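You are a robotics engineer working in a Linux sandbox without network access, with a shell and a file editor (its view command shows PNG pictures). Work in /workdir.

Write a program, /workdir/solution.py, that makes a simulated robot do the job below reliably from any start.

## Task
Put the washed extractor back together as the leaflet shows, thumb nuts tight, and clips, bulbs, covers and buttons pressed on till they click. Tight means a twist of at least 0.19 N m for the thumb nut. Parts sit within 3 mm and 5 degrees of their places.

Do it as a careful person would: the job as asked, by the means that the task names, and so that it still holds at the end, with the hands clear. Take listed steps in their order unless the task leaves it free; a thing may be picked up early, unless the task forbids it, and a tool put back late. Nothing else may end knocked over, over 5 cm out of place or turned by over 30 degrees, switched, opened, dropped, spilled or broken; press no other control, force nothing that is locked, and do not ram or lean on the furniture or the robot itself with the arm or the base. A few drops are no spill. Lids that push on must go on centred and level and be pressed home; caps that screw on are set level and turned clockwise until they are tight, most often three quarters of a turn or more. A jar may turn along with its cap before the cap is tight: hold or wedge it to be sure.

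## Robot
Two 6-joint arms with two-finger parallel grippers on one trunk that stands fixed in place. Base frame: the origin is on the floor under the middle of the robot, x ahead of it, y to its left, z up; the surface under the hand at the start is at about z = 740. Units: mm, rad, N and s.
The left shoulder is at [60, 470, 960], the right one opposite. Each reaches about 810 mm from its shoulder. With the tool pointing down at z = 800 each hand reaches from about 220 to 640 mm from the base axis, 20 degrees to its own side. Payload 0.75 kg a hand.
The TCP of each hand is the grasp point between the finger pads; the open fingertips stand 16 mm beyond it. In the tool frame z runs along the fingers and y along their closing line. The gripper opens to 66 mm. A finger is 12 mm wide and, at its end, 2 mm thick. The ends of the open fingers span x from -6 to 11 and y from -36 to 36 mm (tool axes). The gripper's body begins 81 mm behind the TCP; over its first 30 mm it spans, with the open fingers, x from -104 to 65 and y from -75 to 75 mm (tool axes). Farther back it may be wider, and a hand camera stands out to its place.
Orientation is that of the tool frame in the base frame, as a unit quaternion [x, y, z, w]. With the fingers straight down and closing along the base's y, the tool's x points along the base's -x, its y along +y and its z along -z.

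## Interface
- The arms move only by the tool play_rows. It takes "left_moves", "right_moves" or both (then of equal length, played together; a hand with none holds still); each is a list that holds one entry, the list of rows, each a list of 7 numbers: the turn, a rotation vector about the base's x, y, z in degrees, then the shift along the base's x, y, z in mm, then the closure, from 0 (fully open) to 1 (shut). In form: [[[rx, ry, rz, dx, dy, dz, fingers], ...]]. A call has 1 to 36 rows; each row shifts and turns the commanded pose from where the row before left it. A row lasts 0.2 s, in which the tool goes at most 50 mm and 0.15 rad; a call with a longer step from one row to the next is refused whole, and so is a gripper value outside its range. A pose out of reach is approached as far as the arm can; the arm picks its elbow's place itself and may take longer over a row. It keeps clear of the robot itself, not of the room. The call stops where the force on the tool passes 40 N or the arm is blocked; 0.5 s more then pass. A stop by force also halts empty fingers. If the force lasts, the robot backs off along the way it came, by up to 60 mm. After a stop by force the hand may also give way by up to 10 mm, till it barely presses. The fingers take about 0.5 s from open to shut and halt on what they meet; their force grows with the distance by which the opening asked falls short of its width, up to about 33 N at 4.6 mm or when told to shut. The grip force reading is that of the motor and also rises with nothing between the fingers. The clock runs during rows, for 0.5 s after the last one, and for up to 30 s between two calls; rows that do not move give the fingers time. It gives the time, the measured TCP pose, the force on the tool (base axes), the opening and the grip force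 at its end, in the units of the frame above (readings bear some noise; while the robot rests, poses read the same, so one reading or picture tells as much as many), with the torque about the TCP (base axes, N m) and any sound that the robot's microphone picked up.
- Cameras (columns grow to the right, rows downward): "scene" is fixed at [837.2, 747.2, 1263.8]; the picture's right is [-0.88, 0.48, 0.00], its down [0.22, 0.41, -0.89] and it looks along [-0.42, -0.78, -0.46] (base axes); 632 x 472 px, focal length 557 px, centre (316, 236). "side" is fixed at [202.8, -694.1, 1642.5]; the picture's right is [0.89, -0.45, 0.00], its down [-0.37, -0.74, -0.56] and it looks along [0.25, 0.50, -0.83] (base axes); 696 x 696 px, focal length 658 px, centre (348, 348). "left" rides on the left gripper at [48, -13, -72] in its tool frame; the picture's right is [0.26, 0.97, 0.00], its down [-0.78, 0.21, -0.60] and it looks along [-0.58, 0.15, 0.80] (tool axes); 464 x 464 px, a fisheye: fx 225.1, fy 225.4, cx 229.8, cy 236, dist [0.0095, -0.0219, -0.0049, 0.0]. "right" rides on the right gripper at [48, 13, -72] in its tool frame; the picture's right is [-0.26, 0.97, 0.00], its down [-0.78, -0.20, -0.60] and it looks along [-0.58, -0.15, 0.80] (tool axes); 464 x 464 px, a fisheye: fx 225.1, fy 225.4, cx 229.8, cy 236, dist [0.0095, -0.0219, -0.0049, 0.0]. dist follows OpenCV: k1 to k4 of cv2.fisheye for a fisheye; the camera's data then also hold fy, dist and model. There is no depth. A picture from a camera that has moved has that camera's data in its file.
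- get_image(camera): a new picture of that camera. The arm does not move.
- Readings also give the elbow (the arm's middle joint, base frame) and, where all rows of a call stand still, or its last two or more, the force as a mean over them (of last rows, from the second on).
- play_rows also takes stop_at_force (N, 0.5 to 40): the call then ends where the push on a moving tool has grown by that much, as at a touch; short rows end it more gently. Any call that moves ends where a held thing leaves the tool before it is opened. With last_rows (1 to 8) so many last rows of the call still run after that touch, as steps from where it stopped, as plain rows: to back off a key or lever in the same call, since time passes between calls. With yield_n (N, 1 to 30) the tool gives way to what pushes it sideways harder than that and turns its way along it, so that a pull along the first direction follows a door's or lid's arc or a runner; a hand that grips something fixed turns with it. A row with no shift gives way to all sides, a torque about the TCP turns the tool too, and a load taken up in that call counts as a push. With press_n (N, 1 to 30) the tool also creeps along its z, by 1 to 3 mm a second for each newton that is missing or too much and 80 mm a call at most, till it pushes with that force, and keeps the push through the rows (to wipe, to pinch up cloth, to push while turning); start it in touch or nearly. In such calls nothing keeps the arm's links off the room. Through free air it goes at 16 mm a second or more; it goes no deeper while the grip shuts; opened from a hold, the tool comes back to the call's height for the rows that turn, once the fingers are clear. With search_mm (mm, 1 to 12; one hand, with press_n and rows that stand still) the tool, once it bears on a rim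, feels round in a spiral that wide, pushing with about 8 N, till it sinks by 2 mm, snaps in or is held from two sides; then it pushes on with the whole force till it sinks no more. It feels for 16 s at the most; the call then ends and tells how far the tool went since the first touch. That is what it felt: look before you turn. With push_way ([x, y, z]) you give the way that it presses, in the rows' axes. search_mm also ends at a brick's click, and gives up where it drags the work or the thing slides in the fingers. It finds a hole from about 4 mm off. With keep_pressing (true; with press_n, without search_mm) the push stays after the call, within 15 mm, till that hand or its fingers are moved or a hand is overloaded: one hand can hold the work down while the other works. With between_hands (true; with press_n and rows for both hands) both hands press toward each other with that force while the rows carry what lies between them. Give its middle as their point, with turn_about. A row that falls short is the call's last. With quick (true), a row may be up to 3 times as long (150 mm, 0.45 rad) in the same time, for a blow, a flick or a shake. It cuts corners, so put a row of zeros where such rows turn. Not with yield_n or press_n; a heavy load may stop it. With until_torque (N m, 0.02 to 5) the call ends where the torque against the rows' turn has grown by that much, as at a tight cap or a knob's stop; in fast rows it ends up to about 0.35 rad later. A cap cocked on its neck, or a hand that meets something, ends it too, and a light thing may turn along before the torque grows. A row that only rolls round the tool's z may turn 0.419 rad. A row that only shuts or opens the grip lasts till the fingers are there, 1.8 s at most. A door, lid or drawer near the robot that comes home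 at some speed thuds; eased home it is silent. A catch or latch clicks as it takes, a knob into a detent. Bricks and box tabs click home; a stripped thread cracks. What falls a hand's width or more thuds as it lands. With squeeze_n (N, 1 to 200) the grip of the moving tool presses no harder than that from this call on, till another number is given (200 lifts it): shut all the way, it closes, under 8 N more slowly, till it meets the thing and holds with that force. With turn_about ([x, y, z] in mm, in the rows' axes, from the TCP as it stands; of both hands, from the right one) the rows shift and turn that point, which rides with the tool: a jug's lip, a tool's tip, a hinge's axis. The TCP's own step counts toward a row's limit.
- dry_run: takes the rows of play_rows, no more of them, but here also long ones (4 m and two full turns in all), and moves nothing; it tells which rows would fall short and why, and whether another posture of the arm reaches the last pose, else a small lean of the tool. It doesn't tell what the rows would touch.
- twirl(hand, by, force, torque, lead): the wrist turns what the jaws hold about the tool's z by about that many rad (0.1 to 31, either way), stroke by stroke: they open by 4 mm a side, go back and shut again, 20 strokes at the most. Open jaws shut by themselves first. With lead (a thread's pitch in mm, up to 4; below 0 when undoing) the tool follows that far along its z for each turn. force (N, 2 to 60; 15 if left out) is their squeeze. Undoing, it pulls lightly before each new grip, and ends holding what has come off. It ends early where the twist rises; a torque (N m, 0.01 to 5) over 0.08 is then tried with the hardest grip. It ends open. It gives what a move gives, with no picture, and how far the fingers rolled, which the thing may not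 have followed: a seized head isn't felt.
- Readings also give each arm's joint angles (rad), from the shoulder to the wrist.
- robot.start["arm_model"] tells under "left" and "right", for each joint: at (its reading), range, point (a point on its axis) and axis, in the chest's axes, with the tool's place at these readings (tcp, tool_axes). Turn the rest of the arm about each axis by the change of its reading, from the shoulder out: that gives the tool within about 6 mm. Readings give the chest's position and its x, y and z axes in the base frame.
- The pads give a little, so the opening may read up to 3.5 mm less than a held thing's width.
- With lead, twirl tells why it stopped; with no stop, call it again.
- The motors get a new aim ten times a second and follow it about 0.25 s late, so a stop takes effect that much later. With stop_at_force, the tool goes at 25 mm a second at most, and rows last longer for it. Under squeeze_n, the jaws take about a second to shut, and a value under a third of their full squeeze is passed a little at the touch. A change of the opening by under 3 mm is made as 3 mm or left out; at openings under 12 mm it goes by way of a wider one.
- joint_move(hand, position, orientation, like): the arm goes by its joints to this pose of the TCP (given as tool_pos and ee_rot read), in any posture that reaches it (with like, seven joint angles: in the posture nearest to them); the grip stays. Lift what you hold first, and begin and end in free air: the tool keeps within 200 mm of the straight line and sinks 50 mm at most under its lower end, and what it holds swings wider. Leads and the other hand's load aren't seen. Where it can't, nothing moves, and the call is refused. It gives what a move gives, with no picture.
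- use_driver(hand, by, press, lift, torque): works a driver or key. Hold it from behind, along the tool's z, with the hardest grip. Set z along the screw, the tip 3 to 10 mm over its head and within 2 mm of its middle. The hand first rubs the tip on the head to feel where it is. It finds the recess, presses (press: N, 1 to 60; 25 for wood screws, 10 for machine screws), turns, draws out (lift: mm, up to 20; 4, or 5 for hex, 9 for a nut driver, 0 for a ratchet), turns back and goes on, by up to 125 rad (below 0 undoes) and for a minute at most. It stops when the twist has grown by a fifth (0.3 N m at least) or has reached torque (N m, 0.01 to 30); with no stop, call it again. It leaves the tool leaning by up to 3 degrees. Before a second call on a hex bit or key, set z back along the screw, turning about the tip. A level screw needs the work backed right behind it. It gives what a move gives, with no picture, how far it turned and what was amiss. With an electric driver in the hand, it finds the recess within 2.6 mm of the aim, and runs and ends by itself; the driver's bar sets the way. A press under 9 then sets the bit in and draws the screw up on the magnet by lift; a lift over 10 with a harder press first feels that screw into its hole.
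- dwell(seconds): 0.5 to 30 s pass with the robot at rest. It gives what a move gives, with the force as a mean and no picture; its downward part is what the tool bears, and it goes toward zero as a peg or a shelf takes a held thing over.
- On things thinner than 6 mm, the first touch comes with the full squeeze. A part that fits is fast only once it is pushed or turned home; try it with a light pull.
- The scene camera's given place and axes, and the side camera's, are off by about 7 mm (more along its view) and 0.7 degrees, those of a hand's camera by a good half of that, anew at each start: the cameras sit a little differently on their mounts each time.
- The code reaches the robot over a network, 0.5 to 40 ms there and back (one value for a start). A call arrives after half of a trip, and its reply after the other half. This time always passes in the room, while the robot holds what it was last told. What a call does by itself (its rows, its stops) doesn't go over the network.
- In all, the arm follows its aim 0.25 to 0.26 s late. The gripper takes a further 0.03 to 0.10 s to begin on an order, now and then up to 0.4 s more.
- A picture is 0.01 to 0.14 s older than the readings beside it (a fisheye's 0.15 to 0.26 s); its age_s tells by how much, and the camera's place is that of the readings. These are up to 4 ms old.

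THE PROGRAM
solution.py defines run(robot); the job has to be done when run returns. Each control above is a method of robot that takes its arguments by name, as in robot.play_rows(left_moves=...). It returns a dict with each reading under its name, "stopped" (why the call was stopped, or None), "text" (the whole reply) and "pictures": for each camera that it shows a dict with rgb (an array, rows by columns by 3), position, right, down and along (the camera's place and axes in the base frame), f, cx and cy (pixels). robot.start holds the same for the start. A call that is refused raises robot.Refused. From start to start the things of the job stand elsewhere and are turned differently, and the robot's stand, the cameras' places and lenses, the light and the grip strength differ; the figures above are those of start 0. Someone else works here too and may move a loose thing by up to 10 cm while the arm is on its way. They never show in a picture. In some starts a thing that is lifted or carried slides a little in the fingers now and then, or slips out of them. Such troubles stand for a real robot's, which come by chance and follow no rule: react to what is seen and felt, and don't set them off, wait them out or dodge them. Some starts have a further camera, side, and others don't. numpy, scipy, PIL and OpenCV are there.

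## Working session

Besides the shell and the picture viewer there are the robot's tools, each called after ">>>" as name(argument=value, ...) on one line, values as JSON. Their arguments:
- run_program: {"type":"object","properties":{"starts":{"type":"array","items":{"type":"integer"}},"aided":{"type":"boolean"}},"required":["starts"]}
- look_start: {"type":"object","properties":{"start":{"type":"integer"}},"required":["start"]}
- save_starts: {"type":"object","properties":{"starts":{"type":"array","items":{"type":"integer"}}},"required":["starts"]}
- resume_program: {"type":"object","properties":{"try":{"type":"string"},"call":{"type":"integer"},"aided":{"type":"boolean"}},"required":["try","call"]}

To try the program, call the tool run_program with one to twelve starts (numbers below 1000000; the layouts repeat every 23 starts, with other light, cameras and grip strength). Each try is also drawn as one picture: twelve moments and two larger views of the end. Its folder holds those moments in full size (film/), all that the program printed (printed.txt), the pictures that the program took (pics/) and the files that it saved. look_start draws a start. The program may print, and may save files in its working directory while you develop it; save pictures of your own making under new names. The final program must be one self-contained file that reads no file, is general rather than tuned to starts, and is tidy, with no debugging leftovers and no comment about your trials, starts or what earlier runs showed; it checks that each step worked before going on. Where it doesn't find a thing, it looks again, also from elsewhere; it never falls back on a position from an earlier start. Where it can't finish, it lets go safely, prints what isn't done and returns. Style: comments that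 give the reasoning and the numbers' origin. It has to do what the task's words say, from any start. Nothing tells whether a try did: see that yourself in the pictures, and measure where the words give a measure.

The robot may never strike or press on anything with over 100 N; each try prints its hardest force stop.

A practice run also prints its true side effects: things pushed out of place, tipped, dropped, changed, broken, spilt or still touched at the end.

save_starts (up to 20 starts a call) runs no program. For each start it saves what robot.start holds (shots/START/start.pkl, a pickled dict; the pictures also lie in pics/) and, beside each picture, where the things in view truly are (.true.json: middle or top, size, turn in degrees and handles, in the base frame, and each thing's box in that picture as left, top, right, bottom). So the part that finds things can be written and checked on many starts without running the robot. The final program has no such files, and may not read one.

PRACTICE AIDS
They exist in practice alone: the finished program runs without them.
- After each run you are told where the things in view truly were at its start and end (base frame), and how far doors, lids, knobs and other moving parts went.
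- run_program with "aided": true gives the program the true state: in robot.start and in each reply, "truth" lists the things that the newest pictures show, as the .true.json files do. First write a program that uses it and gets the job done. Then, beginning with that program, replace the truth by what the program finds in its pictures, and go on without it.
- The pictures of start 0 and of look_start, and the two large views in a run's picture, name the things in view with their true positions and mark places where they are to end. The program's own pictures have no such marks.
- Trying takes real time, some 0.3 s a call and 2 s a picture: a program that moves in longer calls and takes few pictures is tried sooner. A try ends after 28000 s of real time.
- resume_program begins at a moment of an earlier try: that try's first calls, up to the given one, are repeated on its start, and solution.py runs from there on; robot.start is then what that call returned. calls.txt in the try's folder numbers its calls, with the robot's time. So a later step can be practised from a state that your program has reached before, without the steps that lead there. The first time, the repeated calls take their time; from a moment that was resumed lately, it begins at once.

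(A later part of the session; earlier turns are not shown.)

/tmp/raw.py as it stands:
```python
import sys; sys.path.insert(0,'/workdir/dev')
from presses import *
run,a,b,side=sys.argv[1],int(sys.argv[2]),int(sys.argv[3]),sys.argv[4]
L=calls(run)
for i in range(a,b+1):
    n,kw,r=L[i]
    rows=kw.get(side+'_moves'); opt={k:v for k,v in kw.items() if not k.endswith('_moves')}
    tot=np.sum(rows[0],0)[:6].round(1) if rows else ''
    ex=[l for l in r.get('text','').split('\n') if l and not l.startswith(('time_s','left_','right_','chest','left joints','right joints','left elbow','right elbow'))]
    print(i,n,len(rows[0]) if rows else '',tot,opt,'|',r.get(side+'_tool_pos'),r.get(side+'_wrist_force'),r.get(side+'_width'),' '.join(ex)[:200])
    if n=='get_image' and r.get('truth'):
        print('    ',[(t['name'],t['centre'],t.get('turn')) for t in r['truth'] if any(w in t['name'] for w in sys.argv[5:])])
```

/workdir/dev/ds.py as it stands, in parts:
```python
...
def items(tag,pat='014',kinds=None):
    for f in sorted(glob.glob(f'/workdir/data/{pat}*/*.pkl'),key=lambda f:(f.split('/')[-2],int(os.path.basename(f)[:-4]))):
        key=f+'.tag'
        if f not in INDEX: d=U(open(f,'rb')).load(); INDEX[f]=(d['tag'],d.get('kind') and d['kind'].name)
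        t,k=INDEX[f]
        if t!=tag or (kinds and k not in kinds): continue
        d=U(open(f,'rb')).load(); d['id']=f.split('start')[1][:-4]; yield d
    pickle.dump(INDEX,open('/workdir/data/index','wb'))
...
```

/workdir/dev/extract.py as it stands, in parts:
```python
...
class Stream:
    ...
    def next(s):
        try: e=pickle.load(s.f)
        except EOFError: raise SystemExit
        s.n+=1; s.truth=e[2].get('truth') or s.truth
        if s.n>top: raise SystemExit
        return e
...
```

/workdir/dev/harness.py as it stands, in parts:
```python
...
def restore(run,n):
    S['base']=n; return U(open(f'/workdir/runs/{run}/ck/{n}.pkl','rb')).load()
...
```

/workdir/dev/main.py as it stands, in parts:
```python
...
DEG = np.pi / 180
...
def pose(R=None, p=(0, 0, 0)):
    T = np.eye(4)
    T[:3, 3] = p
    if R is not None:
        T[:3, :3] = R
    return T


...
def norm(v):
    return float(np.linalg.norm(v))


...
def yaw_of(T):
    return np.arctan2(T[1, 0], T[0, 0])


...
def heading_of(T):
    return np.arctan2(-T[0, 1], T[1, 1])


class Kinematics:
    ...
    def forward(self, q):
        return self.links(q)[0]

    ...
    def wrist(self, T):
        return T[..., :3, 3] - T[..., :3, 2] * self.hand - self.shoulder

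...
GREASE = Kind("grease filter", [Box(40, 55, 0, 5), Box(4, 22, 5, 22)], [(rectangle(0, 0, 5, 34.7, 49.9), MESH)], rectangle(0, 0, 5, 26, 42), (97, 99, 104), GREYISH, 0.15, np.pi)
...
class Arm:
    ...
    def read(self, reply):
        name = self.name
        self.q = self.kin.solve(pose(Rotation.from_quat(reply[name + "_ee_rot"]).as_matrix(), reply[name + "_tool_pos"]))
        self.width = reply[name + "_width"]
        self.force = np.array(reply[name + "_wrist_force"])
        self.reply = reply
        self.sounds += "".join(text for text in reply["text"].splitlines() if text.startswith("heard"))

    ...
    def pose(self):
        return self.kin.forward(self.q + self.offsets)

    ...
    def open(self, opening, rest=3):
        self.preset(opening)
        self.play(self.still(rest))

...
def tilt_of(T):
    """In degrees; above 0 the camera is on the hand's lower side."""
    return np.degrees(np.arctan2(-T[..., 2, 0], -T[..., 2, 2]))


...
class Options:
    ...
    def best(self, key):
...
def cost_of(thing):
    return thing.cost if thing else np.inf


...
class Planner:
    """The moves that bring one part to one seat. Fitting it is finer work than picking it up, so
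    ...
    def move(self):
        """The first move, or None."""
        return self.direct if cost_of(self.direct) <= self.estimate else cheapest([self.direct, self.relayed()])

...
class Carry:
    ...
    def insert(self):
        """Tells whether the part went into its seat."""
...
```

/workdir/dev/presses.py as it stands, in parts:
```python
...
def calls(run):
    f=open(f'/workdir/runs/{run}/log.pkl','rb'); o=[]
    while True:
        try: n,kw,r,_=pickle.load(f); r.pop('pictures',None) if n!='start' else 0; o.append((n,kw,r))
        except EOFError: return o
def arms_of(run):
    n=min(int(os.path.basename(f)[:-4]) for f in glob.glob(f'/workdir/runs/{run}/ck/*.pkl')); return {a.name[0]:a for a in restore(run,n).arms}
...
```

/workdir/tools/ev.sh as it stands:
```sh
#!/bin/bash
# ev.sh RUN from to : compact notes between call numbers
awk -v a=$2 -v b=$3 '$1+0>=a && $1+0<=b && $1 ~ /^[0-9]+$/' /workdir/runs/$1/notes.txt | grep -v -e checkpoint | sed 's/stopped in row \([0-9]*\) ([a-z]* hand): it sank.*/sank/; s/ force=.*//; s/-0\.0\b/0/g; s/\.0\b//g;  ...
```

```bash
cd /workdir && bash tools/ev.sh 023_start135 935 1030 | cut -c1-150 | awk 'NR<32 || NR>112'; echo; bash tools/ev.sh 023_start114 1105 1215 | grep -v -e " pull " -e "- body" | cut -c1-170
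```

```text
935 - SLIDE shift=[-114 15 0]
939 - body sup=0.94 n=349 off=[-2.5 0.4 1 -0.4 0 0.3]
939 r inspect guard at=[1.3 -0.4 0.5] want=0.00 sup=0.87 n=120 true=[578,-52,802] y88 t0
945 r grip off=[-2.5 -1.3 0.5 -0.5 1.3 -0.5] missed=2.90 width=22.60 want=22
946 r pull 
947 r pull 
948 r pull 
949 r pull 
950 r pull 
951 r pull 
952 r pull 
953 r pull 
954 r pull 
955 r pull 
956 r pull 
957 r pull 
958 r pull 
959 > stopped in row 1 (right hand): the arm was blocked
959 r pull 
960 > stopped in row 2 (right hand): the arm was blocked
960 r pull 
961 > stopped in row 3 (right hand): the arm was blocked
961 r pull 
962 > stopped in row 3 (right hand): the arm was blocked
962 r pull 
963 > stopped in row 3 (right hand): the arm was blocked
963 r pull 
964 > stopped in row 3 (right hand): the arm was blocked
964 r pull 
965 > stopped in row 3 (right hand): the arm was blocked
965 r pull 
1006 r pull 
1007 > stopped in row 3 (right hand): the arm was blocked
1007 r pull 
1008 > stopped in row 3 (right hand): the arm was blocked
1008 r pull 
1009 > stopped in row 3 (right hand): the arm was blocked
1009 r pull 
1010 > stopped in row 3 (right hand): the arm was blocked
1010 r pull 
1011 > stopped in row 3 (right hand): the arm was blocked
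1011 r pull 
1012 > stopped in row 3 (right hand): the arm was blocked
1012 r pull 
1018 - body sup=0.89 n=475 off=[12.1 -1.9 -0.1 0.5 -0.1 -2.7]
1018 r found 
1018 - slid off=[-108 4.5 1.1] yaw=-93.46
1018 l MOVE nut at=[510.7 320.8 743.4] tilts=[-35 -34.7] cost=171.40 to=seat
1022 l find nut merit=1.00 moved=[0 0.9 -0.4 0 0 0]
1025 l find nut merit=1.00 moved=[0.1 -0.1 0.9 0 0 0]
1028 l grip off=[-0.7 1.9 -0.5 0 0 -0.1] missed=0.87 width=23.20 want=24.60

1105 lower[0 0.1 -1.5][-0.8 0.4 -4.6]
1108 r sight grease held=0.82 slid=[0.3 0.4 -0.3 0.1 0.5 0] w=6.60
1109 lower[-1 0.2 -6.4]
1111 r sight grease held=0.78 slid=[0.3 0.1 0 0.2 0.2 -0.1] w=6.60
1115 r inspect grease at=[-0.5 -0.9 0.5] want=-7.00 sup=0.82 n=148 true=[468,-23,771] y-88 t0 [469,-24,796] y-88 t0
1115 l MOVE grease at=[675.1 133.6 743] tilts=[43.8 44] cost=501.22 to=[480 180 744]
1119 l find grease merit=1.00 moved=[-0.6 2.1 0.5 -0.1 0.1 -0.7]
1122 l find grease merit=0.96 moved=[-0.1 0 0.9 0 0 0.1]
1125 l grip off=[-0.7 -0.3 -0.1 -0.1 0.1 0.2] missed=0.82 width=6.60 want=8
1129 DROP grease 1 12 [636. 134. 887.] [([671, 135, 755], 0), ([469, -24, 796], 0), ([566, 280, 760], 0)]
1129 - SETBACK why=the grease slipped out
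1132 - search grease found=[('grease filter', [674, 132, 743], 0.98)]
1132 l MOVE grease at=[674.1 131.9 742.6] tilts=[43.9 44] cost=496.94 to=[480 180 744]
1135 l find grease merit=1.00 moved=[1 0.5 1 0.1 0 -0.1]
1138 l find grease merit=1.00 moved=[-0.3 -0.5 0.8 0 0.1 0]
1142 l grip off=[0.3 0.1 0.6 0 -0.4 0] missed=0.34 width=6.60 want=8
1146 l sight grease held=0.68 slid=[-0.9 -0.5 0.1 -1.3 0.3 0.5] w=6.60
1150 l rest off=[0 0.3 -0.2 -0.1 -0.3 0.4] lean=[1.3 -0.3 -0.5]
1152 r MOVE bulb at=[714.6 -169.9 747.8] tilts=[45 -45] cost=243.72 to=[430 -530 744]
1156 r find bulb merit=0.95 moved=[0.9 -1.7 -0.4 -0.5 -0.1 0]
1160 r find bulb merit=0.90 moved=[-0.7 0.2 -0.3 0.1 0 0]
1165 r grip off=[-2.1 -0.1 -0.2 0.4 -0.7 -0.2] missed=2.02 width=14.40 want=16.20
1169 r sight bulb held=0.81 slid=[-1.3 -0.1 -0.8 0 0.9 -0.1] w=14.40
1172 r rest off=[0.6 0.6 -0.4 -0.4 1.1 -0.3] lean=[0 -0.9 0]
1174 - SLIDE shift=[98.4 2.6 0]
1177 r inspect guard at=[-1.1 0.6 0.3] want=0.00 sup=0.75 n=108 true=[473,-144,802] y-88 t0
1180 r grip off=[-0.3 -0.7 1 0.5 0.8 -0.2] missed=0.95 width=22.60 want=22
1212 r found 
1212 - slid off=[-5.4 -10.4 0.1] yaw=-90.32
1212 FAILED no grease is in sight and in reach
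1212 r MOVE clip at=[580.9 -404 743.9] tilts=[0 -0.1] cost=27.52 to=seat
1215 r find clip merit=0.98 moved=[1.1 0.3 0.2 0 0 0]
```

```bash
cd /workdir && python3 /tmp/raw.py 023_start117 552 571 right nut extractor | cut -c1-230; grep -E "^(94[6-9]|95[0-9]|96[0-5]|101[0-2]) .*pull" runs/023_start135/notes.txt | cut -c1-170
```

```text
552 play_rows 2 [0. 0. 0. 0. 0. 0.] {} | [487.7, -49.2, 818.0] [-7.8, -8.3, 0.4] 36.2 
553 play_rows 17 [ -5.3  -0.7 119.8  -0.2   1.    2.7] {} | [485.3, -45.9, 820.2] [-10.4, -8.3, 0.8] 36.2 
554 dwell   {'seconds': 0.6} | [485.4, -45.9, 820.3] [-9.0, -8.4, 1.2] 36.2 
555 get_image   {'camera': 'right'} | None None None 
     [('countertop extractor', [519.0, -52.0, 773.0], None), ('thumb nut', [474.0, 247.0, 751.0], None), ('thumb nut', [551.0, -53.0, 781.0], None), ('thumb nut', [486.0, -52.0, 807.0], None)]
556 play_rows 4 [0. 0. 0. 0. 0. 0.] {'squeeze_n': 30} | [484.6, -46.0, 820.2] [-9.9, -7.9, 1.3] 23.4 
557 play_rows 17 [   5.8   -0.3 -120.     2.1   -0.8    0.2] {} | [489.7, -50.3, 820.7] [-12.5, -13.9, 1.9] 23.4 
558 play_rows 2 [0. 0. 0. 0. 0. 0.] {} | [491.1, -49.1, 821.0] [-3.5, -3.5, 0.3] 36.2 
559 play_rows 17 [ -6.1   0.  120.   -5.9  -1.5 -13.3] {} | [482.2, -65.1, 808.0] [-22.3, -23.2, 9.4] 33.9 
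560 dwell   {'seconds': 0.6} | [482.3, -65.3, 808.0] [-21.0, -22.1, 10.5] 33.6 
561 get_image   {'camera': 'right'} | None None None 
     [('countertop extractor', [523.0, -50.0, 773.0], None), ('thumb nut', [474.0, 247.0, 751.0], None), ('thumb nut', [555.0, -50.0, 781.0], None), ('thumb nut', [490.0, -50.0, 807.0], None)]
562 play_rows 4 [ 1.9 -1.3  3.1  4.8 23.  12.9] {} | [496.4, -53.7, 808.1] [-19.7, -20.2, 0.1] 34.2 
563 play_rows 3 [ 2.3 -1.4  0.1 -5.  11.7 27.4] {} | [498.1, -48.0, 807.9] [18.8, 8.1, -6.8] 35.5 
564 play_rows 3 [ 0.1  0.9  0.3 -9.7  3.2 11.8] {} | [497.4, -49.4, 808.4] [-6.9, -7.6, 0.4] 36.5 stops so far: 1, the hardest at 40 N stopped in row 3 (right hand): the force on the tool passed its limit at 40 N (the readings are
565 play_rows 3 [ 0.9  0.1  0.4 -8.6  7.1 19.4] {} | [494.2, -51.1, 814.0] [13.4, 9.5, -2.7] 36.2 stops so far: 1, the hardest at 40 N
566 play_rows 2 [ 0.2  0.4  0.5 -5.7  6.4  3. ] {} | [492.7, -51.2, 816.4] [1.2, -1.6, -3.5] 36.5 stops so far: 1, the hardest at 40 N
567 play_rows 2 [-0.2  0.5  0.7 -5.4  5.4 -7.8] {} | [493.0, -49.9, 820.4] [-10.1, -15.6, -1.3] 36.2 stops so far: 1, the hardest at 40 N
568 play_rows 2 [ 1.8 -1.4  0.9 -1.2  8.2 15.4] {} | [495.5, -47.9, 820.4] [12.4, 3.8, -4.8] 36.5 stops so far: 1, the hardest at 40 N
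569 play_rows 2 [-0.1  0.7  0.1 -7.5  2.5 29.5] {} | [463.9, -17.0, 855.3] [0.9, 1.1, -2.6] 36.2 stops so far: 1, the hardest at 40 N
570 dwell   {'seconds': 0.6} | [464.7, -18.1, 855.9] [1.2, 1.8, -2.3] 36.2 stops so far: 1, the hardest at 40 N
571 get_image   {'camera': 'right'} | None None None 
     [('countertop extractor', [539.0, -29.0, 773.0], None), ('thumb nut', [474.0, 247.0, 751.0], None), ('thumb nut', [571.0, -27.0, 781.0], None), ('thumb nut', [506.0, -31.0, 807.0], None)]
946 t1329 r pull  force=12.00 step=2.70 off=[-2.9 -1.2 0.4] turn=[-0.6 0.6 0.4] F=[23.4 5.1 0.4] w=22.60
947 t1330 r pull  force=12.92 step=1.62 off=[-4.6 -1.9 0.6] turn=[-0.7 0.5 0.5] F=[24.7 4.5 0.1] w=22.60
948 t1330 r pull  force=14.27 step=1.26 off=[-5.9 -2.1 0.9] turn=[-0.6 0.4 0.5] F=[24.7 5.3 0.5] w=22.60
949 t1331 r pull  force=15.77 step=0.31 off=[-6.2 -2.1 0.9] turn=[-0.6 0.5 0.5] F=[23.7 4.4 -0.2] w=22.60
950 t1332 r pull  force=17.65 step=2.38 off=[-8.7 -2.5 0.8] turn=[-0.4 0.4 0.5] F=[19.8 0.2 0.8] w=22.60
951 t1333 r pull  force=18.70 step=1.92 off=[-10.5 -2.1 0.9] turn=[-0.3 0.2 0.4] F=[24.4 1.7 0.1] w=22.60
952 t1334 r pull  force=19.93 step=2.75 off=[-13.3 -1.8 0.9] turn=[-0.2 0.1 0.4] F=[23.3 -0.7 0.5] w=22.60
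953 t1334 r pull  force=20.83 step=3.02 off=[-16.3 -1.4 0.8] turn=[0.2 0.2 0.2] F=[23.0 0.0 -0.6] w=22.60
954 t1335 r pull  force=21.62 step=3.64 off=[-19.9 -0.9 0.7] turn=[-0.0 0.2 0.2] F=[24.3 -0.1 -0.8] w=22.60
955 t1336 r pull  force=22.16 step=3.81 off=[-23.7 -0.4 1.0] turn=[-0.2 0.2 0.1] F=[23.5 -0.8 -0.4] w=22.60
956 t1337 r pull  force=22.64 step=4.10 off=[-27.7 0.3 0.7] turn=[-0.2 0.1 -0.0] F=[20.5 -3.4 -0.5] w=22.60
957 t1337 r pull  force=23.00 step=4.01 off=[-31.7 0.8 0.8] turn=[0.0 0.1 -0.1] F=[24.3 -2.3 0.3] w=22.60
958 t1338 r pull  force=23.40 step=4.43 off=[-36.0 1.6 0.7] turn=[0.0 -0.1 -0.1] F=[24.3 -2.5 0.7] w=22.60
959 t1339 r pull  force=23.62 step=3.24 off=[-39.2 2.4 0.1] turn=[-0.1 -0.1 -0.0] F=[-3.6 -0.2 0.8] w=22.60
960 t1340 r pull  force=24.33 step=-0.05 off=[-39.1 2.5 0.1] turn=[-0.5 0.1 -0.0] F=[3.7 3.0 0.5] w=22.60
961 t1342 r pull  force=26.35 step=0.08 off=[-39.2 2.4 -0.1] turn=[-0.4 0.3 0.0] F=[3.5 2.9 0.2] w=22.60
962 t1344 r pull  force=28.32 step=0.05 off=[-39.3 2.4 -0.1] turn=[-0.4 0.5 0.2] F=[3.0 3.5 0.0] w=22.60
963 t1345 r pull  force=30.00 step=0.63 off=[-39.9 2.7 0.2] turn=[-0.6 0.4 0.4] F=[4.4 3.3 0.2] w=22.60
964 t1346 r pull  force=30.00 step=1.51 off=[-41.4 2.8 0.2] turn=[-0.2 0.4 0.4] F=[5.3 2.6 -0.8] w=22.60
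965 t1348 r pull  force=30.00 step=2.74 off=[-44.1 3.3 -0.1] turn=[0.3 0.5 0.5] F=[4.3 2.7 3.2] w=22.60
1010 t1414 r pull  force=30.00 step=2.83 off=[-108.7 4.1 -0.3] turn=[-0.5 0.5 0.8] F=[3.0 3.4 0.4] w=22.60
1011 t1416 r pull  force=30.00 step=0.46 off=[-109.2 4.0 -0.2] turn=[-0.6 0.4 0.8] F=[3.9 3.7 -0.8] w=22.60
1012 t1417 r pull  force=30.00 step=1.63 off=[-110.8 3.8 -0.4] turn=[-0.7 0.6 0.8] F=[3.9 4.1 0.4] w=22.60
```

```bash
cd /workdir && python3 /tmp/raw.py 023_start123 739 748 right bulb | cut -c1-250; cat src/10_geometry.py | sed -n 95,206p
```

```text
739 play_rows 4 [  0.3   0.1  -2.   -1.2   1.4 -26. ] {} | [252.2, -255.4, 753.1] [-2.6, -3.3, 6.5] 24.3 
740 play_rows 2 [ 0.1  0.6  0.3 -2.2  1.  -0.1] {} | [252.0, -254.9, 753.1] [-1.7, -4.7, 5.6] 24.3 
741 play_rows 2 [-0.   0.5  0.3 -2.5  0.2 -0.4] {} | [252.2, -254.8, 753.2] [-0.4, -7.3, 9.2] 24.0 
742 play_rows 2 [-0.1  0.   0.7 -1.2  0.6 -0.4] {} | [252.0, -254.8, 753.2] [-1.2, -6.1, 6.0] 24.3 
743 play_rows 4 [0. 0. 0. 0. 0. 0.] {'squeeze_n': 30} | [249.6, -252.4, 753.1] [-0.9, -3.2, 4.1] 14.6 
744 play_rows 3 [-0.4 -0.2 -0.3 -0.3 -2.9 27.2] {} | [249.6, -252.3, 753.1] [0.0, -2.9, 4.7] 14.6 right hand out of reach, approached as far as the arm can: row 1 (row 1: the arm would meet the robot's body; short by 14.0 mm and 0.0 rad)
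745 play_rows 36 [ -0.1 -31.7 204.4 184.7 -32.4 132.5] {} | [248.5, -252.3, 757.1] [2.1, 0.5, -5.7] 14.6 right hand out of reach, approached as far as the arm can: row 1 (row 1: the arm would meet the robot's body; short by 20.0 mm and 0.0 rad)
746 play_rows 13 [  8.9  18.3  57.8 -45.7 -69.9 -82.4] {} | [223.3, -257.8, 765.2] [0.3, 0.9, 3.3] 14.6 stops so far: 1, the hardest at 46 N stopped in row 5 (right hand): the force on the tool passed its limit at 46 N (the readings are from after th
747 play_rows 36 [ 17.  -29.8 208.4 196.8 -38.3 121. ] {} | [415.9, -294.3, 882.3] [-5.8, -1.1, 0.2] 14.6 stops so far: 1, the hardest at 46 N
748 play_rows 10 [  4.7  15.7  39.1 -35.2 -59.5 -81.8] {} | [381.4, -353.5, 802.3] [-4.9, 0.3, 2.5] 14.6 stops so far: 1, the hardest at 46 N
def yaw_of(T):
    return np.arctan2(T[1, 0], T[0, 0])


def lean_of(T):
    return np.arccos(np.clip(T[2, 2], -1, 1))


def tool_axes(heading, tilt):
    """Closing line level; the fingers point down and, by tilt, toward the heading."""
    return rot_z(heading) @ rot_y(np.pi - tilt)


def toward(heading):
    return np.array([np.cos(heading), np.sin(heading), 0.0])


def heading_of(T):
    return np.arctan2(-T[0, 1], T[1, 1])


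class Kinematics:
    """Waist, shoulder, elbow and a roll-pitch-roll wrist; all sizes from the robot's arm_model."""

    def __init__(self, model, chest):
        real = [0, 1, 3, 4, 5, 6]  # the third of the seven listed joints does not move
        points, at = np.array(model["point"]) + chest, np.array(model["at"])
        self.limits = np.array(model["range"])[real]
        self.shoulder = points[1]
        self.sense = np.sign(model["axis"][0][2])  # one arm is the mirror image of the other
        upper = points[3] - points[1]
        self.upper, self.fore = norm(upper), norm(points[5] - points[3])
        self.hand = norm(model["tcp"] + chest - points[5])
        out = rot_z(self.sense * at[0])[:, 0]
        self.bend = np.arctan2(upper @ out, upper[2]) - at[1]  # the upper arm is cranked

    def links(self, q):
        """The tool's pose, the joints' axes and a point on each."""
        s = self.sense
        waist = rot_z(s * q[0])
        elbow = self.shoulder + waist @ rot_y(q[1] + self.bend)[:, 2] * self.upper
        fore = waist @ rot_y(q[1] + q[2])
        wrist = elbow + fore[:, 2] * self.fore
        rolled = fore @ rot_z(s * q[3])
        R = rolled @ rot_y(q[4]) @ rot_z(s * q[5])
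        axes = [s * UP, waist[:, 1], waist[:, 1], s * fore[:, 2], rolled[:, 1], s * R[:, 2]]
        points = [self.shoulder, self.shoulder, elbow, wrist, wrist, wrist]
        return pose(R, wrist + R[:, 2] * self.hand), np.array(axes), np.array(points)

    def forward(self, q):
        return self.links(q)[0]

    def jacobian(self, q, point):
        _, axes, points = self.links(q)
        return np.vstack([np.cross(axes, point - points).T, axes.T])

    def wrist(self, T):
        return T[..., :3, 3] - T[..., :3, 2] * self.hand - self.shoulder

    def bearing(self, p):
        return np.arctan2(p[1] - self.shoulder[1], p[0] - self.shoulder[0])

    def solve(self, T):
        """Joint angles with the elbow up, for a pose or a stack of them. A pose too far away gives
        the stretched arm."""
        (x, y, z), a, b, s = self.wrist(T).T, self.upper, self.fore, self.sense
        bearing = np.arctan2(y, x)
        elbow = np.arccos(np.clip((x * x + y * y + z * z - a * a - b * b) / (2 * a * b), -1, 1))
        lift = np.arctan2(np.hypot(x, y), z) - np.arctan2(b * np.sin(elbow), a + b * np.cos(elbow))
        cb, sb, cp, sp = np.cos(bearing), np.sin(bearing), np.cos(lift + elbow), np.sin(lift + elbow)
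        forearm = np.array([[cb * cp, sb * cp, -sp], [-sb, cb, 0 * cb], [cb * sp, sb * sp, cp]])
        M = np.einsum("ij...,...jk->ik...", forearm, T[..., :3, :3])
        return np.array([s * bearing, lift - self.bend, elbow + self.bend, s * np.arctan2(M[1, 2], M[0, 2]),
                         np.arccos(np.clip(M[2, 2], -1, 1)), s * np.arctan2(M[2, 1], -M[2, 0])]).T

    def reach_left(self, T):
        """How many mm farther out the wrist could go: till the arm is stretched or, low down, till
        the shoulder is at its end (a degree of it is worth 3 mm there)."""
        return np.minimum(self.upper + self.fore - 3 - np.linalg.norm(self.wrist(T), axis=-1),
                          3 * ((self.limits[1, 1] - self.solve(T).T[1]) / DEG - 1.5))

    def spare(self, T):
        """The reach left; below 0 for a pose to keep out of. Near a straight wrist the arm flips
        it, and the last joint needs room to turn."""
        q = self.solve(T).T / DEG
        return np.where((14 < q[4]) & (q[4] < 118) & (abs(q[3]) < 115) & (abs(q[5]) < 167) & (q[2] < 170), self.reach_left(T), -1.0)

    def straight(self, A, B, step=25.0):
        """Poses along a line from A to B, without A."""
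        d, w = B[:3, 3] - A[:3, 3], to_rotvec(B[:3, :3] @ A[:3, :3].T)
        n = int(max(norm(d) / step, norm(w) / 0.1)) + 1
        return [pose(from_rotvec(w * t) @ A[:3, :3], A[:3, 3] + d * t) for t in np.arange(1, n + 1) / n]

    def swing(self, A, B):
        """Poses from A to B, without A, with the wrist going round the shoulder. Such a way stays
        in reach, keeps a held part level and never winds the last joint past its end."""
        ends, tilts = [], []
        for T in (A, B):
            w = self.wrist(T)
            bearing = np.arctan2(w[1], w[0])
            ends.append(np.array([np.hypot(w[0], w[1]), w[2], bearing, wrap(heading_of(T) - bearing)]))
            tilts.append(rot_z(-heading_of(T)) @ T[:3, :3])
        change, tip = ends[1] - ends[0], to_rotvec(tilts[1] @ tilts[0].T)
        turn = np.hypot(change[2] + change[3], norm(tip))
        length = norm([change[0], change[1], change[2] * max(ends[0][0], ends[1][0])]) + self.hand * norm(tip)
        n, out = int(max(length / 35, turn / 0.12)) + 1, []
        for t in np.arange(1, n + 1) / n:
            r, z, bearing, roll = ends[0] + t * change
            R = rot_z(bearing + roll) @ from_rotvec(tip * t) @ tilts[0]
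            out.append(pose(R, self.shoulder + [r * np.cos(bearing), r * np.sin(bearing), z] + R[:, 2] * self.hand))
        return out
```

```bash
cd /workdir && cat > /tmp/tb.py <<'E'
import sys; sys.path.insert(0,'/workdir/dev')
from presses import *
out=[]
for run in sorted(sum((glob.glob(f'/workdir/runs/{r}_*') for r in sys.argv[1:]),[])):
    run=os.path.basename(run); L=calls(run); prev=None
    for l in open(f'/workdir/runs/{run}/notes.txt'):
        w=l.split()
        if ' SWEEP ' in l: tilt=float(l.split('tilt=')[1].split()[0]); prev=None
        if ' stroke ' in l:
            n=int(w[0]); side={'l':'left','r':'right'}[w[2]]
            k=n+2
            if k+1<len(L) and L[k][1].get(side+'_moves') and abs(np.sum(L[k][1][side+'_moves'][0],0)[2])>20:
                while L[k+1][0]=='play_rows' and L[k+1][1].get(side+'_moves') and len(L[k][1][side+'_moves'][0])==36: k+=1
                z0=L[n-1][2][side+'_tool_pos'] if L[n-1][0]=='play_rows' and 'squeeze_n' in L[n-1][1] else L[n-2][2].get(side+'_tool_pos')
                if z0 is None: continue
                z1=L[k+1][2].get(side+'_tool_pos') or L[k][2][side+'_tool_pos']
                out.append((run[4:],n,tilt,round(np.sum(L[k][1][side+'_moves'][0],0)[5],1),round(z1[2]-z0[2],1),round(float(np.hypot(z1[0]-z0[0],z1[1]-z0[1])),1),round(float(norm(L[k][2][side+'_wrist_force'])),1),L[k][2][side+'_width']))
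R=np.array([o[2:] for o in out]); print(len(R))
for lo,hi in ((0,2),(2,18),(18,29),(29,60)):
    m=(R[:,0]>=lo)&(R[:,0]<hi); print(lo,hi,m.sum(),'dz',np.percentile(R[m,2],[0,1,5,50,95,100]).round(1),'lat',np.percentile(R[m,3],[50,95,99,100]).round(1),'F',np.percentile(R[m,4],[50,95,99,100]).round(1))
for o in sorted(out,key=lambda o:o[4])[:16]: print(*o)
E
python3 /tmp/tb.py 017 022 023
```

```text
1919
0 2 453 dz [-15.5 -10.2  -8.2  -0.8   5.2  24.8] lat [ 2.5  6.  11.1 36.5] F [ 3.9 11.2 14.4 20.5]
2 18 116 dz [-12.2  -8.5  -4.9  -0.5   4.    9.7] lat [ 2.2  4.9  6.6 19.4] F [12.  15.  15.6 33.5]
18 29 1068 dz [-10.4  -6.6  -4.7  -0.6   3.7   9.8] lat [2.3 5.  6.1 7.4] F [10.9 14.3 15.7 16.3]
29 60 282 dz [-7.8 -6.4 -4.3 -0.7  3.1  5.8] lat [2.7 5.1 5.7 5.9] F [11.7 13.1 13.7 13.9]
start72 222 1.08 -3.7 -15.5 12.1 13.2 37.2
start74 189 1.08 -1.4 -13.7 6.4 6.4 36.7
start72 209 1.08 -0.6 -13.0 6.7 13.7 36.8
start117 557 8.0 -13.3 -12.2 19.4 33.5 33.9
start123 210 1.08 0.5 -10.6 3.4 8.8 36.5
start125 231 27.0 -2.4 -10.4 3.3 10.2 35.6
start124 882 1.08 -1.5 -10.3 5.7 5.4 36.3
start111 239 1.08 -2.8 -10.2 4.1 3.8 36.3
start113 227 1.08 -0.4 -10.1 4.5 3.5 36.4
start124 942 1.08 -0.7 -10.1 6.4 5.5 36.3
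start72 184 1.08 -2.8 -9.8 4.5 6.2 36.2
start90 255 1.08 -4.0 -9.6 3.7 4.7 35.7
start87 212 1.08 -1.8 -9.4 2.9 11.0 35.7
start131 175 27.0 -5.3 -9.4 4.1 16.3 36.4
start111 248 1.08 -3.0 -9.3 3.3 7.4 36.3
start72 242 1.08 -1.5 -9.2 4.3 3.2 36.2
```

```bash
cd /workdir && grep -c "robot's body" runs/01[4-7]_*/notes.txt runs/02[23]_*/notes.txt | grep -v ":0"; grep -h "out of reach" runs/01[67]_*/notes.txt runs/02[23]_*/notes.txt | sed 's/.*(row [0-9]*: //; s/; short.*//' | sort | uniq -c; cat > /tmp/rb.py <<'E'
import sys; sys.path.insert(0,'/workdir/dev')
from presses import *
for run in sorted(sum((glob.glob(f'/workdir/runs/{r}_*') for r in sys.argv[1:]),[])):
    run=os.path.basename(run); ls=[l for l in open(f'/workdir/runs/{run}/notes.txt') if "robot's body" in l]
    if not ls: continue
    L=calls(run); A=arms_of(run)
    for l in ls[:6]:
        n=int(l.split()[0]); a=A['l' if 'left hand' in l else 'r']
        for k in (n-1,n):
            while 'left_tool_pos' not in L[k][2]: k-=1
            a.read(L[k][2]); T=a.kin.forward(a.q)
            print(run,k,a.name[0],'tcp',T[:3,3].round(),'wrist',(a.kin.wrist(T)+a.kin.shoulder).round(),'elbow',L[k][2][a.name+'_elbow'],'tilt',tilt_of(T).round(),'head',(heading_of(T)/DEG).round(),'q',(a.q/DEG).round(), l.split('short by')[1].strip() if k==n else '')
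print(a.kin.hand)
E
python3 /tmp/rb.py 014 015 016 017 022 023
```

```text
runs/014_start18/notes.txt:1
runs/017_start74/notes.txt:8
runs/023_start123/notes.txt:2
     25 joint 2 at its end (1 is at the shoulder)
      6 the arm can't take that pose from this posture
      2 the arm is stretched
     10 the arm would meet the robot's body
014_start18 978 r tcp [271.  53. 802.] wrist [ 258.   57. 1001.] elbow [156.9, -211.0, 1089.9] tilt -1.0 head 91.0 q [ 69.  54.  54.  -4.  73. -20.] 
014_start18 980 r tcp [274.  60. 801.] wrist [ 258.   57. 1000.] elbow [157.9, -210.9, 1089.8] tilt 1.0 head 91.0 q [ 69.  54.  54.  -4.  70. -20.] 10.0 mm and 0.0 rad) | stopped in row 4 (right hand): the force on the tool passed its limit at 40 N (the readings are from after the stop)
017_start74 1300 r tcp [ 299. -194.  784.] wrist [ 157. -195.  925.] elbow [121.0, -297.1, 1204.9] tilt 45.0 head 2.0 q [ 70.  26. 133. -88.  42. 147.] 
017_start74 1302 r tcp [ 301. -191.  764.] wrist [ 158. -193.  904.] elbow [127.8, -280.1, 1190.0] tilt 45.0 head 3.0 q [ 70.  30. 132. -92.  42. 152.] 7.0 mm and 0.0 rad)
017_start74 1302 r tcp [ 301. -191.  764.] wrist [ 158. -193.  904.] elbow [127.8, -280.1, 1190.0] tilt 45.0 head 3.0 q [ 70.  30. 132. -92.  42. 152.] 
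017_start74 1303 r tcp [ 301. -191.  764.] wrist [ 158. -194.  904.] elbow [127.8, -280.1, 1190.0] tilt 46.0 head 3.0 q [ 70.  30. 132. -93.  42. 153.] 7.0 mm and 0.017 rad)
017_start74 1303 r tcp [ 301. -191.  764.] wrist [ 158. -194.  904.] elbow [127.8, -280.1, 1190.0] tilt 46.0 head 3.0 q [ 70.  30. 132. -93.  42. 153.] 
017_start74 1304 r tcp [ 301. -191.  764.] wrist [ 158. -194.  904.] elbow [127.8, -280.1, 1190.0] tilt 46.0 head 3.0 q [ 70.  30. 132. -93.  42. 153.] 8.0 mm and 0.017 rad)
017_start74 1304 r tcp [ 301. -191.  764.] wrist [ 158. -194.  904.] elbow [127.8, -280.1, 1190.0] tilt 46.0 head 3.0 q [ 70.  30. 132. -93.  42. 153.] 
017_start74 1305 r tcp [ 301. -191.  764.] wrist [ 158. -194.  904.] elbow [127.8, -280.1, 1190.0] tilt 46.0 head 3.0 q [ 70.  30. 132. -93.  42. 152.] 8.0 mm and 0.017 rad)
017_start74 1312 r tcp [ 303. -192.  786.] wrist [ 161. -194.  926.] elbow [122.9, -297.9, 1204.9] tilt 45.0 head 2.0 q [ 70.  26. 133. -88.  42. 146.] 
017_start74 1314 r tcp [ 303. -193.  763.] wrist [ 160. -195.  903.] elbow [130.1, -280.1, 1189.1] tilt 45.0 head 3.0 q [ 70.  30. 132. -93.  42. 153.] 6.0 mm and 0.0 rad)
017_start74 1314 r tcp [ 303. -193.  763.] wrist [ 160. -195.  903.] elbow [130.1, -280.1, 1189.1] tilt 45.0 head 3.0 q [ 70.  30. 132. -93.  42. 153.] 
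017_start74 1315 r tcp [ 303. -193.  762.] wrist [ 160. -195.  902.] elbow [130.1, -278.9, 1189.0] tilt 45.0 head 3.0 q [ 70.  30. 132. -93.  42. 153.] 5.0 mm and 0.0 rad)
023_start123 743 r tcp [ 250. -252.  753.] wrist [ 259. -385.  902.] elbow [234.1, -396.1, 1200.9] tilt -42.0 head -88.0 q [ 23.  27. 148. 103.  40.  11.] 
023_start123 744 r tcp [ 250. -252.  753.] wrist [ 259. -385.  902.] elbow [233.9, -395.7, 1199.9] tilt -42.0 head -88.0 q [ 23.  27. 148. 103.  40.  11.] 14.0 mm and 0.0 rad)
023_start123 744 r tcp [ 250. -252.  753.] wrist [ 259. -385.  902.] elbow [233.9, -395.7, 1199.9] tilt -42.0 head -88.0 q [ 23.  27. 148. 103.  40.  11.] 
023_start123 745 r tcp [ 248. -252.  757.] wrist [ 261. -385.  906.] elbow [228.9, -398.0, 1204.0] tilt -42.0 head -87.0 q [ 23.  26. 148. 101.  40.  13.] 20.0 mm and 0.0 rad)
199.74586353664492
```

```bash
cd /workdir && ls runs/023_start114/ck | tr '\n' ' '; sed -n 1,200p dev/harness.py | grep -n -A14 "def restore"; cat tools/fakeall.sh; cat > /tmp/c114.py <<'E'
import sys; sys.path.insert(0,'/workdir/dev')
from harness import *
cks=sorted(int(os.path.basename(f)[:-4]) for f in glob.glob('/workdir/runs/023_start114/ck/*.pkl'))
for n in [c for c in cks if 1100<c<1175]:
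    job=restore('023_start114',n); sc=job.scene
    print(n,'body',sc.body[:3,3].round(),[(p.kind.name,p.pose[:3,3].round().tolist(),round(yaw_of(p.pose)/DEG)) for p in sc.loose if p.kind is GREASE or norm(p.pose[:2,3]-[480,180])<130])
    seats=next(s for s in job.to_do if s); 
    for p in sc.loose:
        if p.kind is seats[0].kind:
            for s in seats:
                P=Planner(sc,job.arms,p,s)
                print('  goal',P.goal[:3,3].round(),'picks',{a.name:sorted((k,round(cost_of(o.best(k)))) for k in o.bound if o.best(k)) for a,o in P.picks.items()},'\n   places',{a.name:sorted((k,round(cost_of(o.best(k)))) for k in o.bound if o.best(k)) for a,o in P.places.items()},cost_of(P.direct),cost_of(P.move))
E
python3 /tmp/c114.py
```

```text
1011.pkl 1086.pkl 1212.pkl 1281.pkl 1369.pkl 146.pkl 1495.pkl 1604.pkl 1656.pkl 1685.pkl 1716.pkl 465.pkl 526.pkl 94.pkl 60:def restore(run,n):
61-    S['base']=n; return U(open(f'/workdir/runs/{run}/ck/{n}.pkl','rb')).load()
62-def full(robot,job=None):
63-    """the whole job, going on after a step that fails"""
64-    if job is None:
65-        robot=wrap_robot(robot); job=Job(robot); job.look_round(); sc=job.scene
66-        log('survey',len(sc.loose),sc.body[:2,3].round(),[(p.kind.name,p.pose[:2,3].round().tolist(),round(float(p.merit),2)) for p in sc.loose if p.merit<.6],[k.name for k in sc.missing()])
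67-    sc=job.scene; bad=[]
68-    for seats in job.to_do:
69-        if not seats: continue
70-        save(job,seats[0].kind.name)
71-        try: job.fill(seats)
72-        except Exception as e:
73-            log('FAILED',e if isinstance(e,GiveUp) else traceback.format_exc()); bad.append(str(e)[:60])
74-            for a in job.arms:
cd /workdir; (python3 dev/fake.py 0 1 2 3 4 5 6 7 8 9 10 11 > /tmp/fa.txt 2>&1 &  python3 dev/fake.py 12 13 14 15 16 17 18 19 20 21 22 > /tmp/fb.txt 2>&1; wait); cat /tmp/fa.txt /tmp/fb.txt | paste - - - | sed -E 's/[ \t]+/ /g; s/short 0//g; s/END \[\] sim [0-9]+//'
```

```bash
cd /workdir && grep -E "MOVE|SLIDE|slid |SWEEP|TIGHT" runs/023_start114/notes.txt | cut -c1-130 | awk '$1<1215'; cat > /tmp/c114.py <<'E'
import sys; sys.path.insert(0,'/workdir/dev')
from harness import *
job=restore('023_start114',1086); sc=job.scene
def show():
    print('body',sc.body[:3,3].round(),yaw_of(sc.body)/DEG,[(p.kind.name,p.pose[:3,3].round().tolist(),round(yaw_of(p.pose)/DEG)) for p in sc.loose if p.kind is GREASE or norm(p.pose[:2,3]-[480,180])<130])
    seats=next(s for s in job.to_do if s); 
    for p in sc.loose:
        if p.kind is seats[0].kind:
            for s in seats:
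                P=Planner(sc,job.arms,p,s)
                print('  part',p.pose[:2,3].round(),'goal',P.goal[:3,3].round(),'picks',{a.name:sorted((k,round(cost_of(o.best(k)))) for k in o.bound if o.best(k))[:30:3] for a,o in P.picks.items()},'\n   places',{a.name:sorted((k,round(cost_of(o.best(k)))) for k in o.bound if o.best(k))[:30:3] for a,o in P.places.items()},cost_of(P.direct),cost_of(P.move),P.move and P.move.goal[:3,3])
show()
E
python3 /tmp/c114.py
```

```text
94 t113 l MOVE impeller at=[447.0 255.4 744.0] tilts=[35.9 36.0] cost=463.89 to=[520.0 -80.0 792.8]
111 t169 r MOVE impeller at=[520.4 -81.1 792.8] tilts=[15.0 15.0] cost=78.79 to=seat
146 t211 r MOVE thumb nut at=[536.8 -442.2 743.5] tilts=[15.0 15.0] cost=62.12 to=seat
172 t257 r SWEEP  tilt=21 by=90.00 cost=58.85
465 t680 r TIGHT  turned=7.25 firm=3 misses=0 z=-18.50
465 t680 r MOVE guard at=[491.7 -552.2 745.2] tilts=[15.0 15.0] cost=75.67 to=seat
484 t705 r MOVE guard at=[492.5 -555.2 750.0] tilts=[8.6 15.0] cost=70.36 to=seat
526 t752 r MOVE thumb nut at=[378.1 -475.7 739.6] tilts=[0.0 0.0] cost=29.43 to=seat
554 t801 r SWEEP  tilt=1.08 by=240.00 cost=18.44
721 t1087 r TIGHT  turned=6.85 firm=3 misses=0 z=3.32
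721 t1087 r MOVE lamp cover at=[376.7 -244.0 739.6] tilts=[-0.2 0.0] cost=90.89 to=[490.0 -450.0 744.0]
739 t1119 r MOVE green button at=[389.4 -29.6 739.7] tilts=[-0.1 0.0] cost=95.55 to=[440.0 -450.0 744.0]
758 t1149 - SLIDE  shift=[-100.0 0.0 0.0]
798 t1187 - slid  off=[-103.7 -0.2 0.7] yaw=-87.48
798 t1187 l MOVE thumb nut at=[565.1 128.5 743.3] tilts=[8.0 8.0] cost=171.69 to=[380.0 -20.0 793.4]
815 t1216 l MOVE thumb nut at=[560.9 130.5 743.1] tilts=[8.0 8.0] cost=168.96 to=[380.0 -20.0 793.4]
835 t1243 r MOVE thumb nut at=[380.5 -20.1 793.4] tilts=[8.0 8.0] cost=56.64 to=seat
869 t1301 r SWEEP  tilt=1.08 by=240.00 cost=32.83
1011 t1555 r TIGHT  turned=6.47 firm=3 misses=0 z=3.00
1011 t1555 r MOVE charcoal filter at=[672.4 -438.0 742.9] tilts=[8.0 8.0] cost=76.18 to=seat
1047 t1594 l MOVE charcoal filter at=[671.7 247.2 743.1] tilts=[27.1 27.0] cost=165.14 to=seat
1086 t1640 r MOVE grease filter at=[675.5 -551.4 743.4] tilts=[20.9 21.0] cost=97.61 to=seat
1115 t1678 l MOVE grease filter at=[675.1 133.6 743.0] tilts=[43.8 44.0] cost=501.22 to=[480.0 180.0 744.0]
1132 t1715 l MOVE grease filter at=[674.1 131.9 742.6] tilts=[43.9 44.0] cost=496.94 to=[480.0 180.0 744.0]
1152 t1750 r MOVE bulb at=[714.6 -169.9 747.8] tilts=[45.0 -45.0] cost=243.72 to=[430.0 -530.0 744.0]
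1174 t1803 - SLIDE  shift=[98.4 2.6 -0.0]
1212 t1840 - slid  off=[-5.4 -10.4 0.1] yaw=-90.32
1212 t1840 r MOVE clip at=[580.9 -404.0 743.9] tilts=[0.0 -0.1] cost=27.52 to=seat
body [ 440. -146.  793.] -88.68020539964837 [('lamp cover', [424.0, 100.0, 744.0], 0), ('red button', [488.0, 113.0, 744.0], 0), ('grease filter', [676.0, -551.0, 743.0], 91), ('yellow button', [556.0, 199.0, 744.0], 0), ('grease filter', [675.0, 134.0, 743.0], 90)]
  part [ 676. -551.] goal [469. -26. 786.] picks {'left': [], 'right': [((-35, 90), 60), ((15, 90), 36), ((32, 90), 53)]} 
   places {'left': [((-35, 0), 121), ((-28, 90), 110), ((21, 0), 119), ((32, 0), 120), ((36, 90), 130), ((44, 0), 189), ((48, 90), 206)], 'right': [((-35, 0), 119), ((-28, 90), 82), ((-10, 0), 90), ((8, 90), 69), ((21, 0), 86), ((27, 90), 76), ((36, 0), 137), ((40, 90), 131), ((48, 0), 286)]} 97.60757916624222 97.60757916624222 [469.2 -25.8 786. ]
  part [ 676. -551.] goal [ 475. -266.  787.] picks {'left': [], 'right': [((-35, 90), 60), ((15, 90), 36), ((32, 90), 53)]} 
   places {'left': [], 'right': [((-35, 0), 114), ((-28, 90), 72), ((-10, 0), 63), ((0, 90), 16), ((15, 0), 76), ((21, 90), 62), ((32, 0), 124), ((36, 90), 127), ((44, 0), 190), ((48, 90), 206)]} 83.8718241745754 83.8718241745754 [ 474.7 -265.7  786.8]
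  part [675. 134.] goal [469. -26. 786.] picks {'left': [((44, 90), 139)], 'right': []} 
   places {'left': [((-35, 0), 121), ((-28, 90), 110), ((21, 0), 119), ((32, 0), 120), ((36, 90), 130), ((44, 0), 189), ((48, 90), 206)], 'right': [((-35, 0), 119), ((-28, 90), 82), ((-10, 0), 90), ((8, 90), 69), ((21, 0), 86), ((27, 90), 76), ((36, 0), 137), ((40, 90), 131), ((48, 0), 286)]} 312.5466667397357 312.5466667397357 [469.2 -25.8 786. ]
  part [675. 134.] goal [ 475. -266.  787.] picks {'left': [((44, 90), 139)], 'right': []} 
   places {'left': [], 'right': [((-35, 0), 114), ((-28, 90), 72), ((-10, 0), 63), ((0, 90), 16), ((15, 0), 76), ((21, 90), 62), ((32, 0), 124), ((36, 90), 127), ((44, 0), 190), ((48, 90), 206)]} inf 360.9438728130548 [469.2 -25.8 793.4]
```

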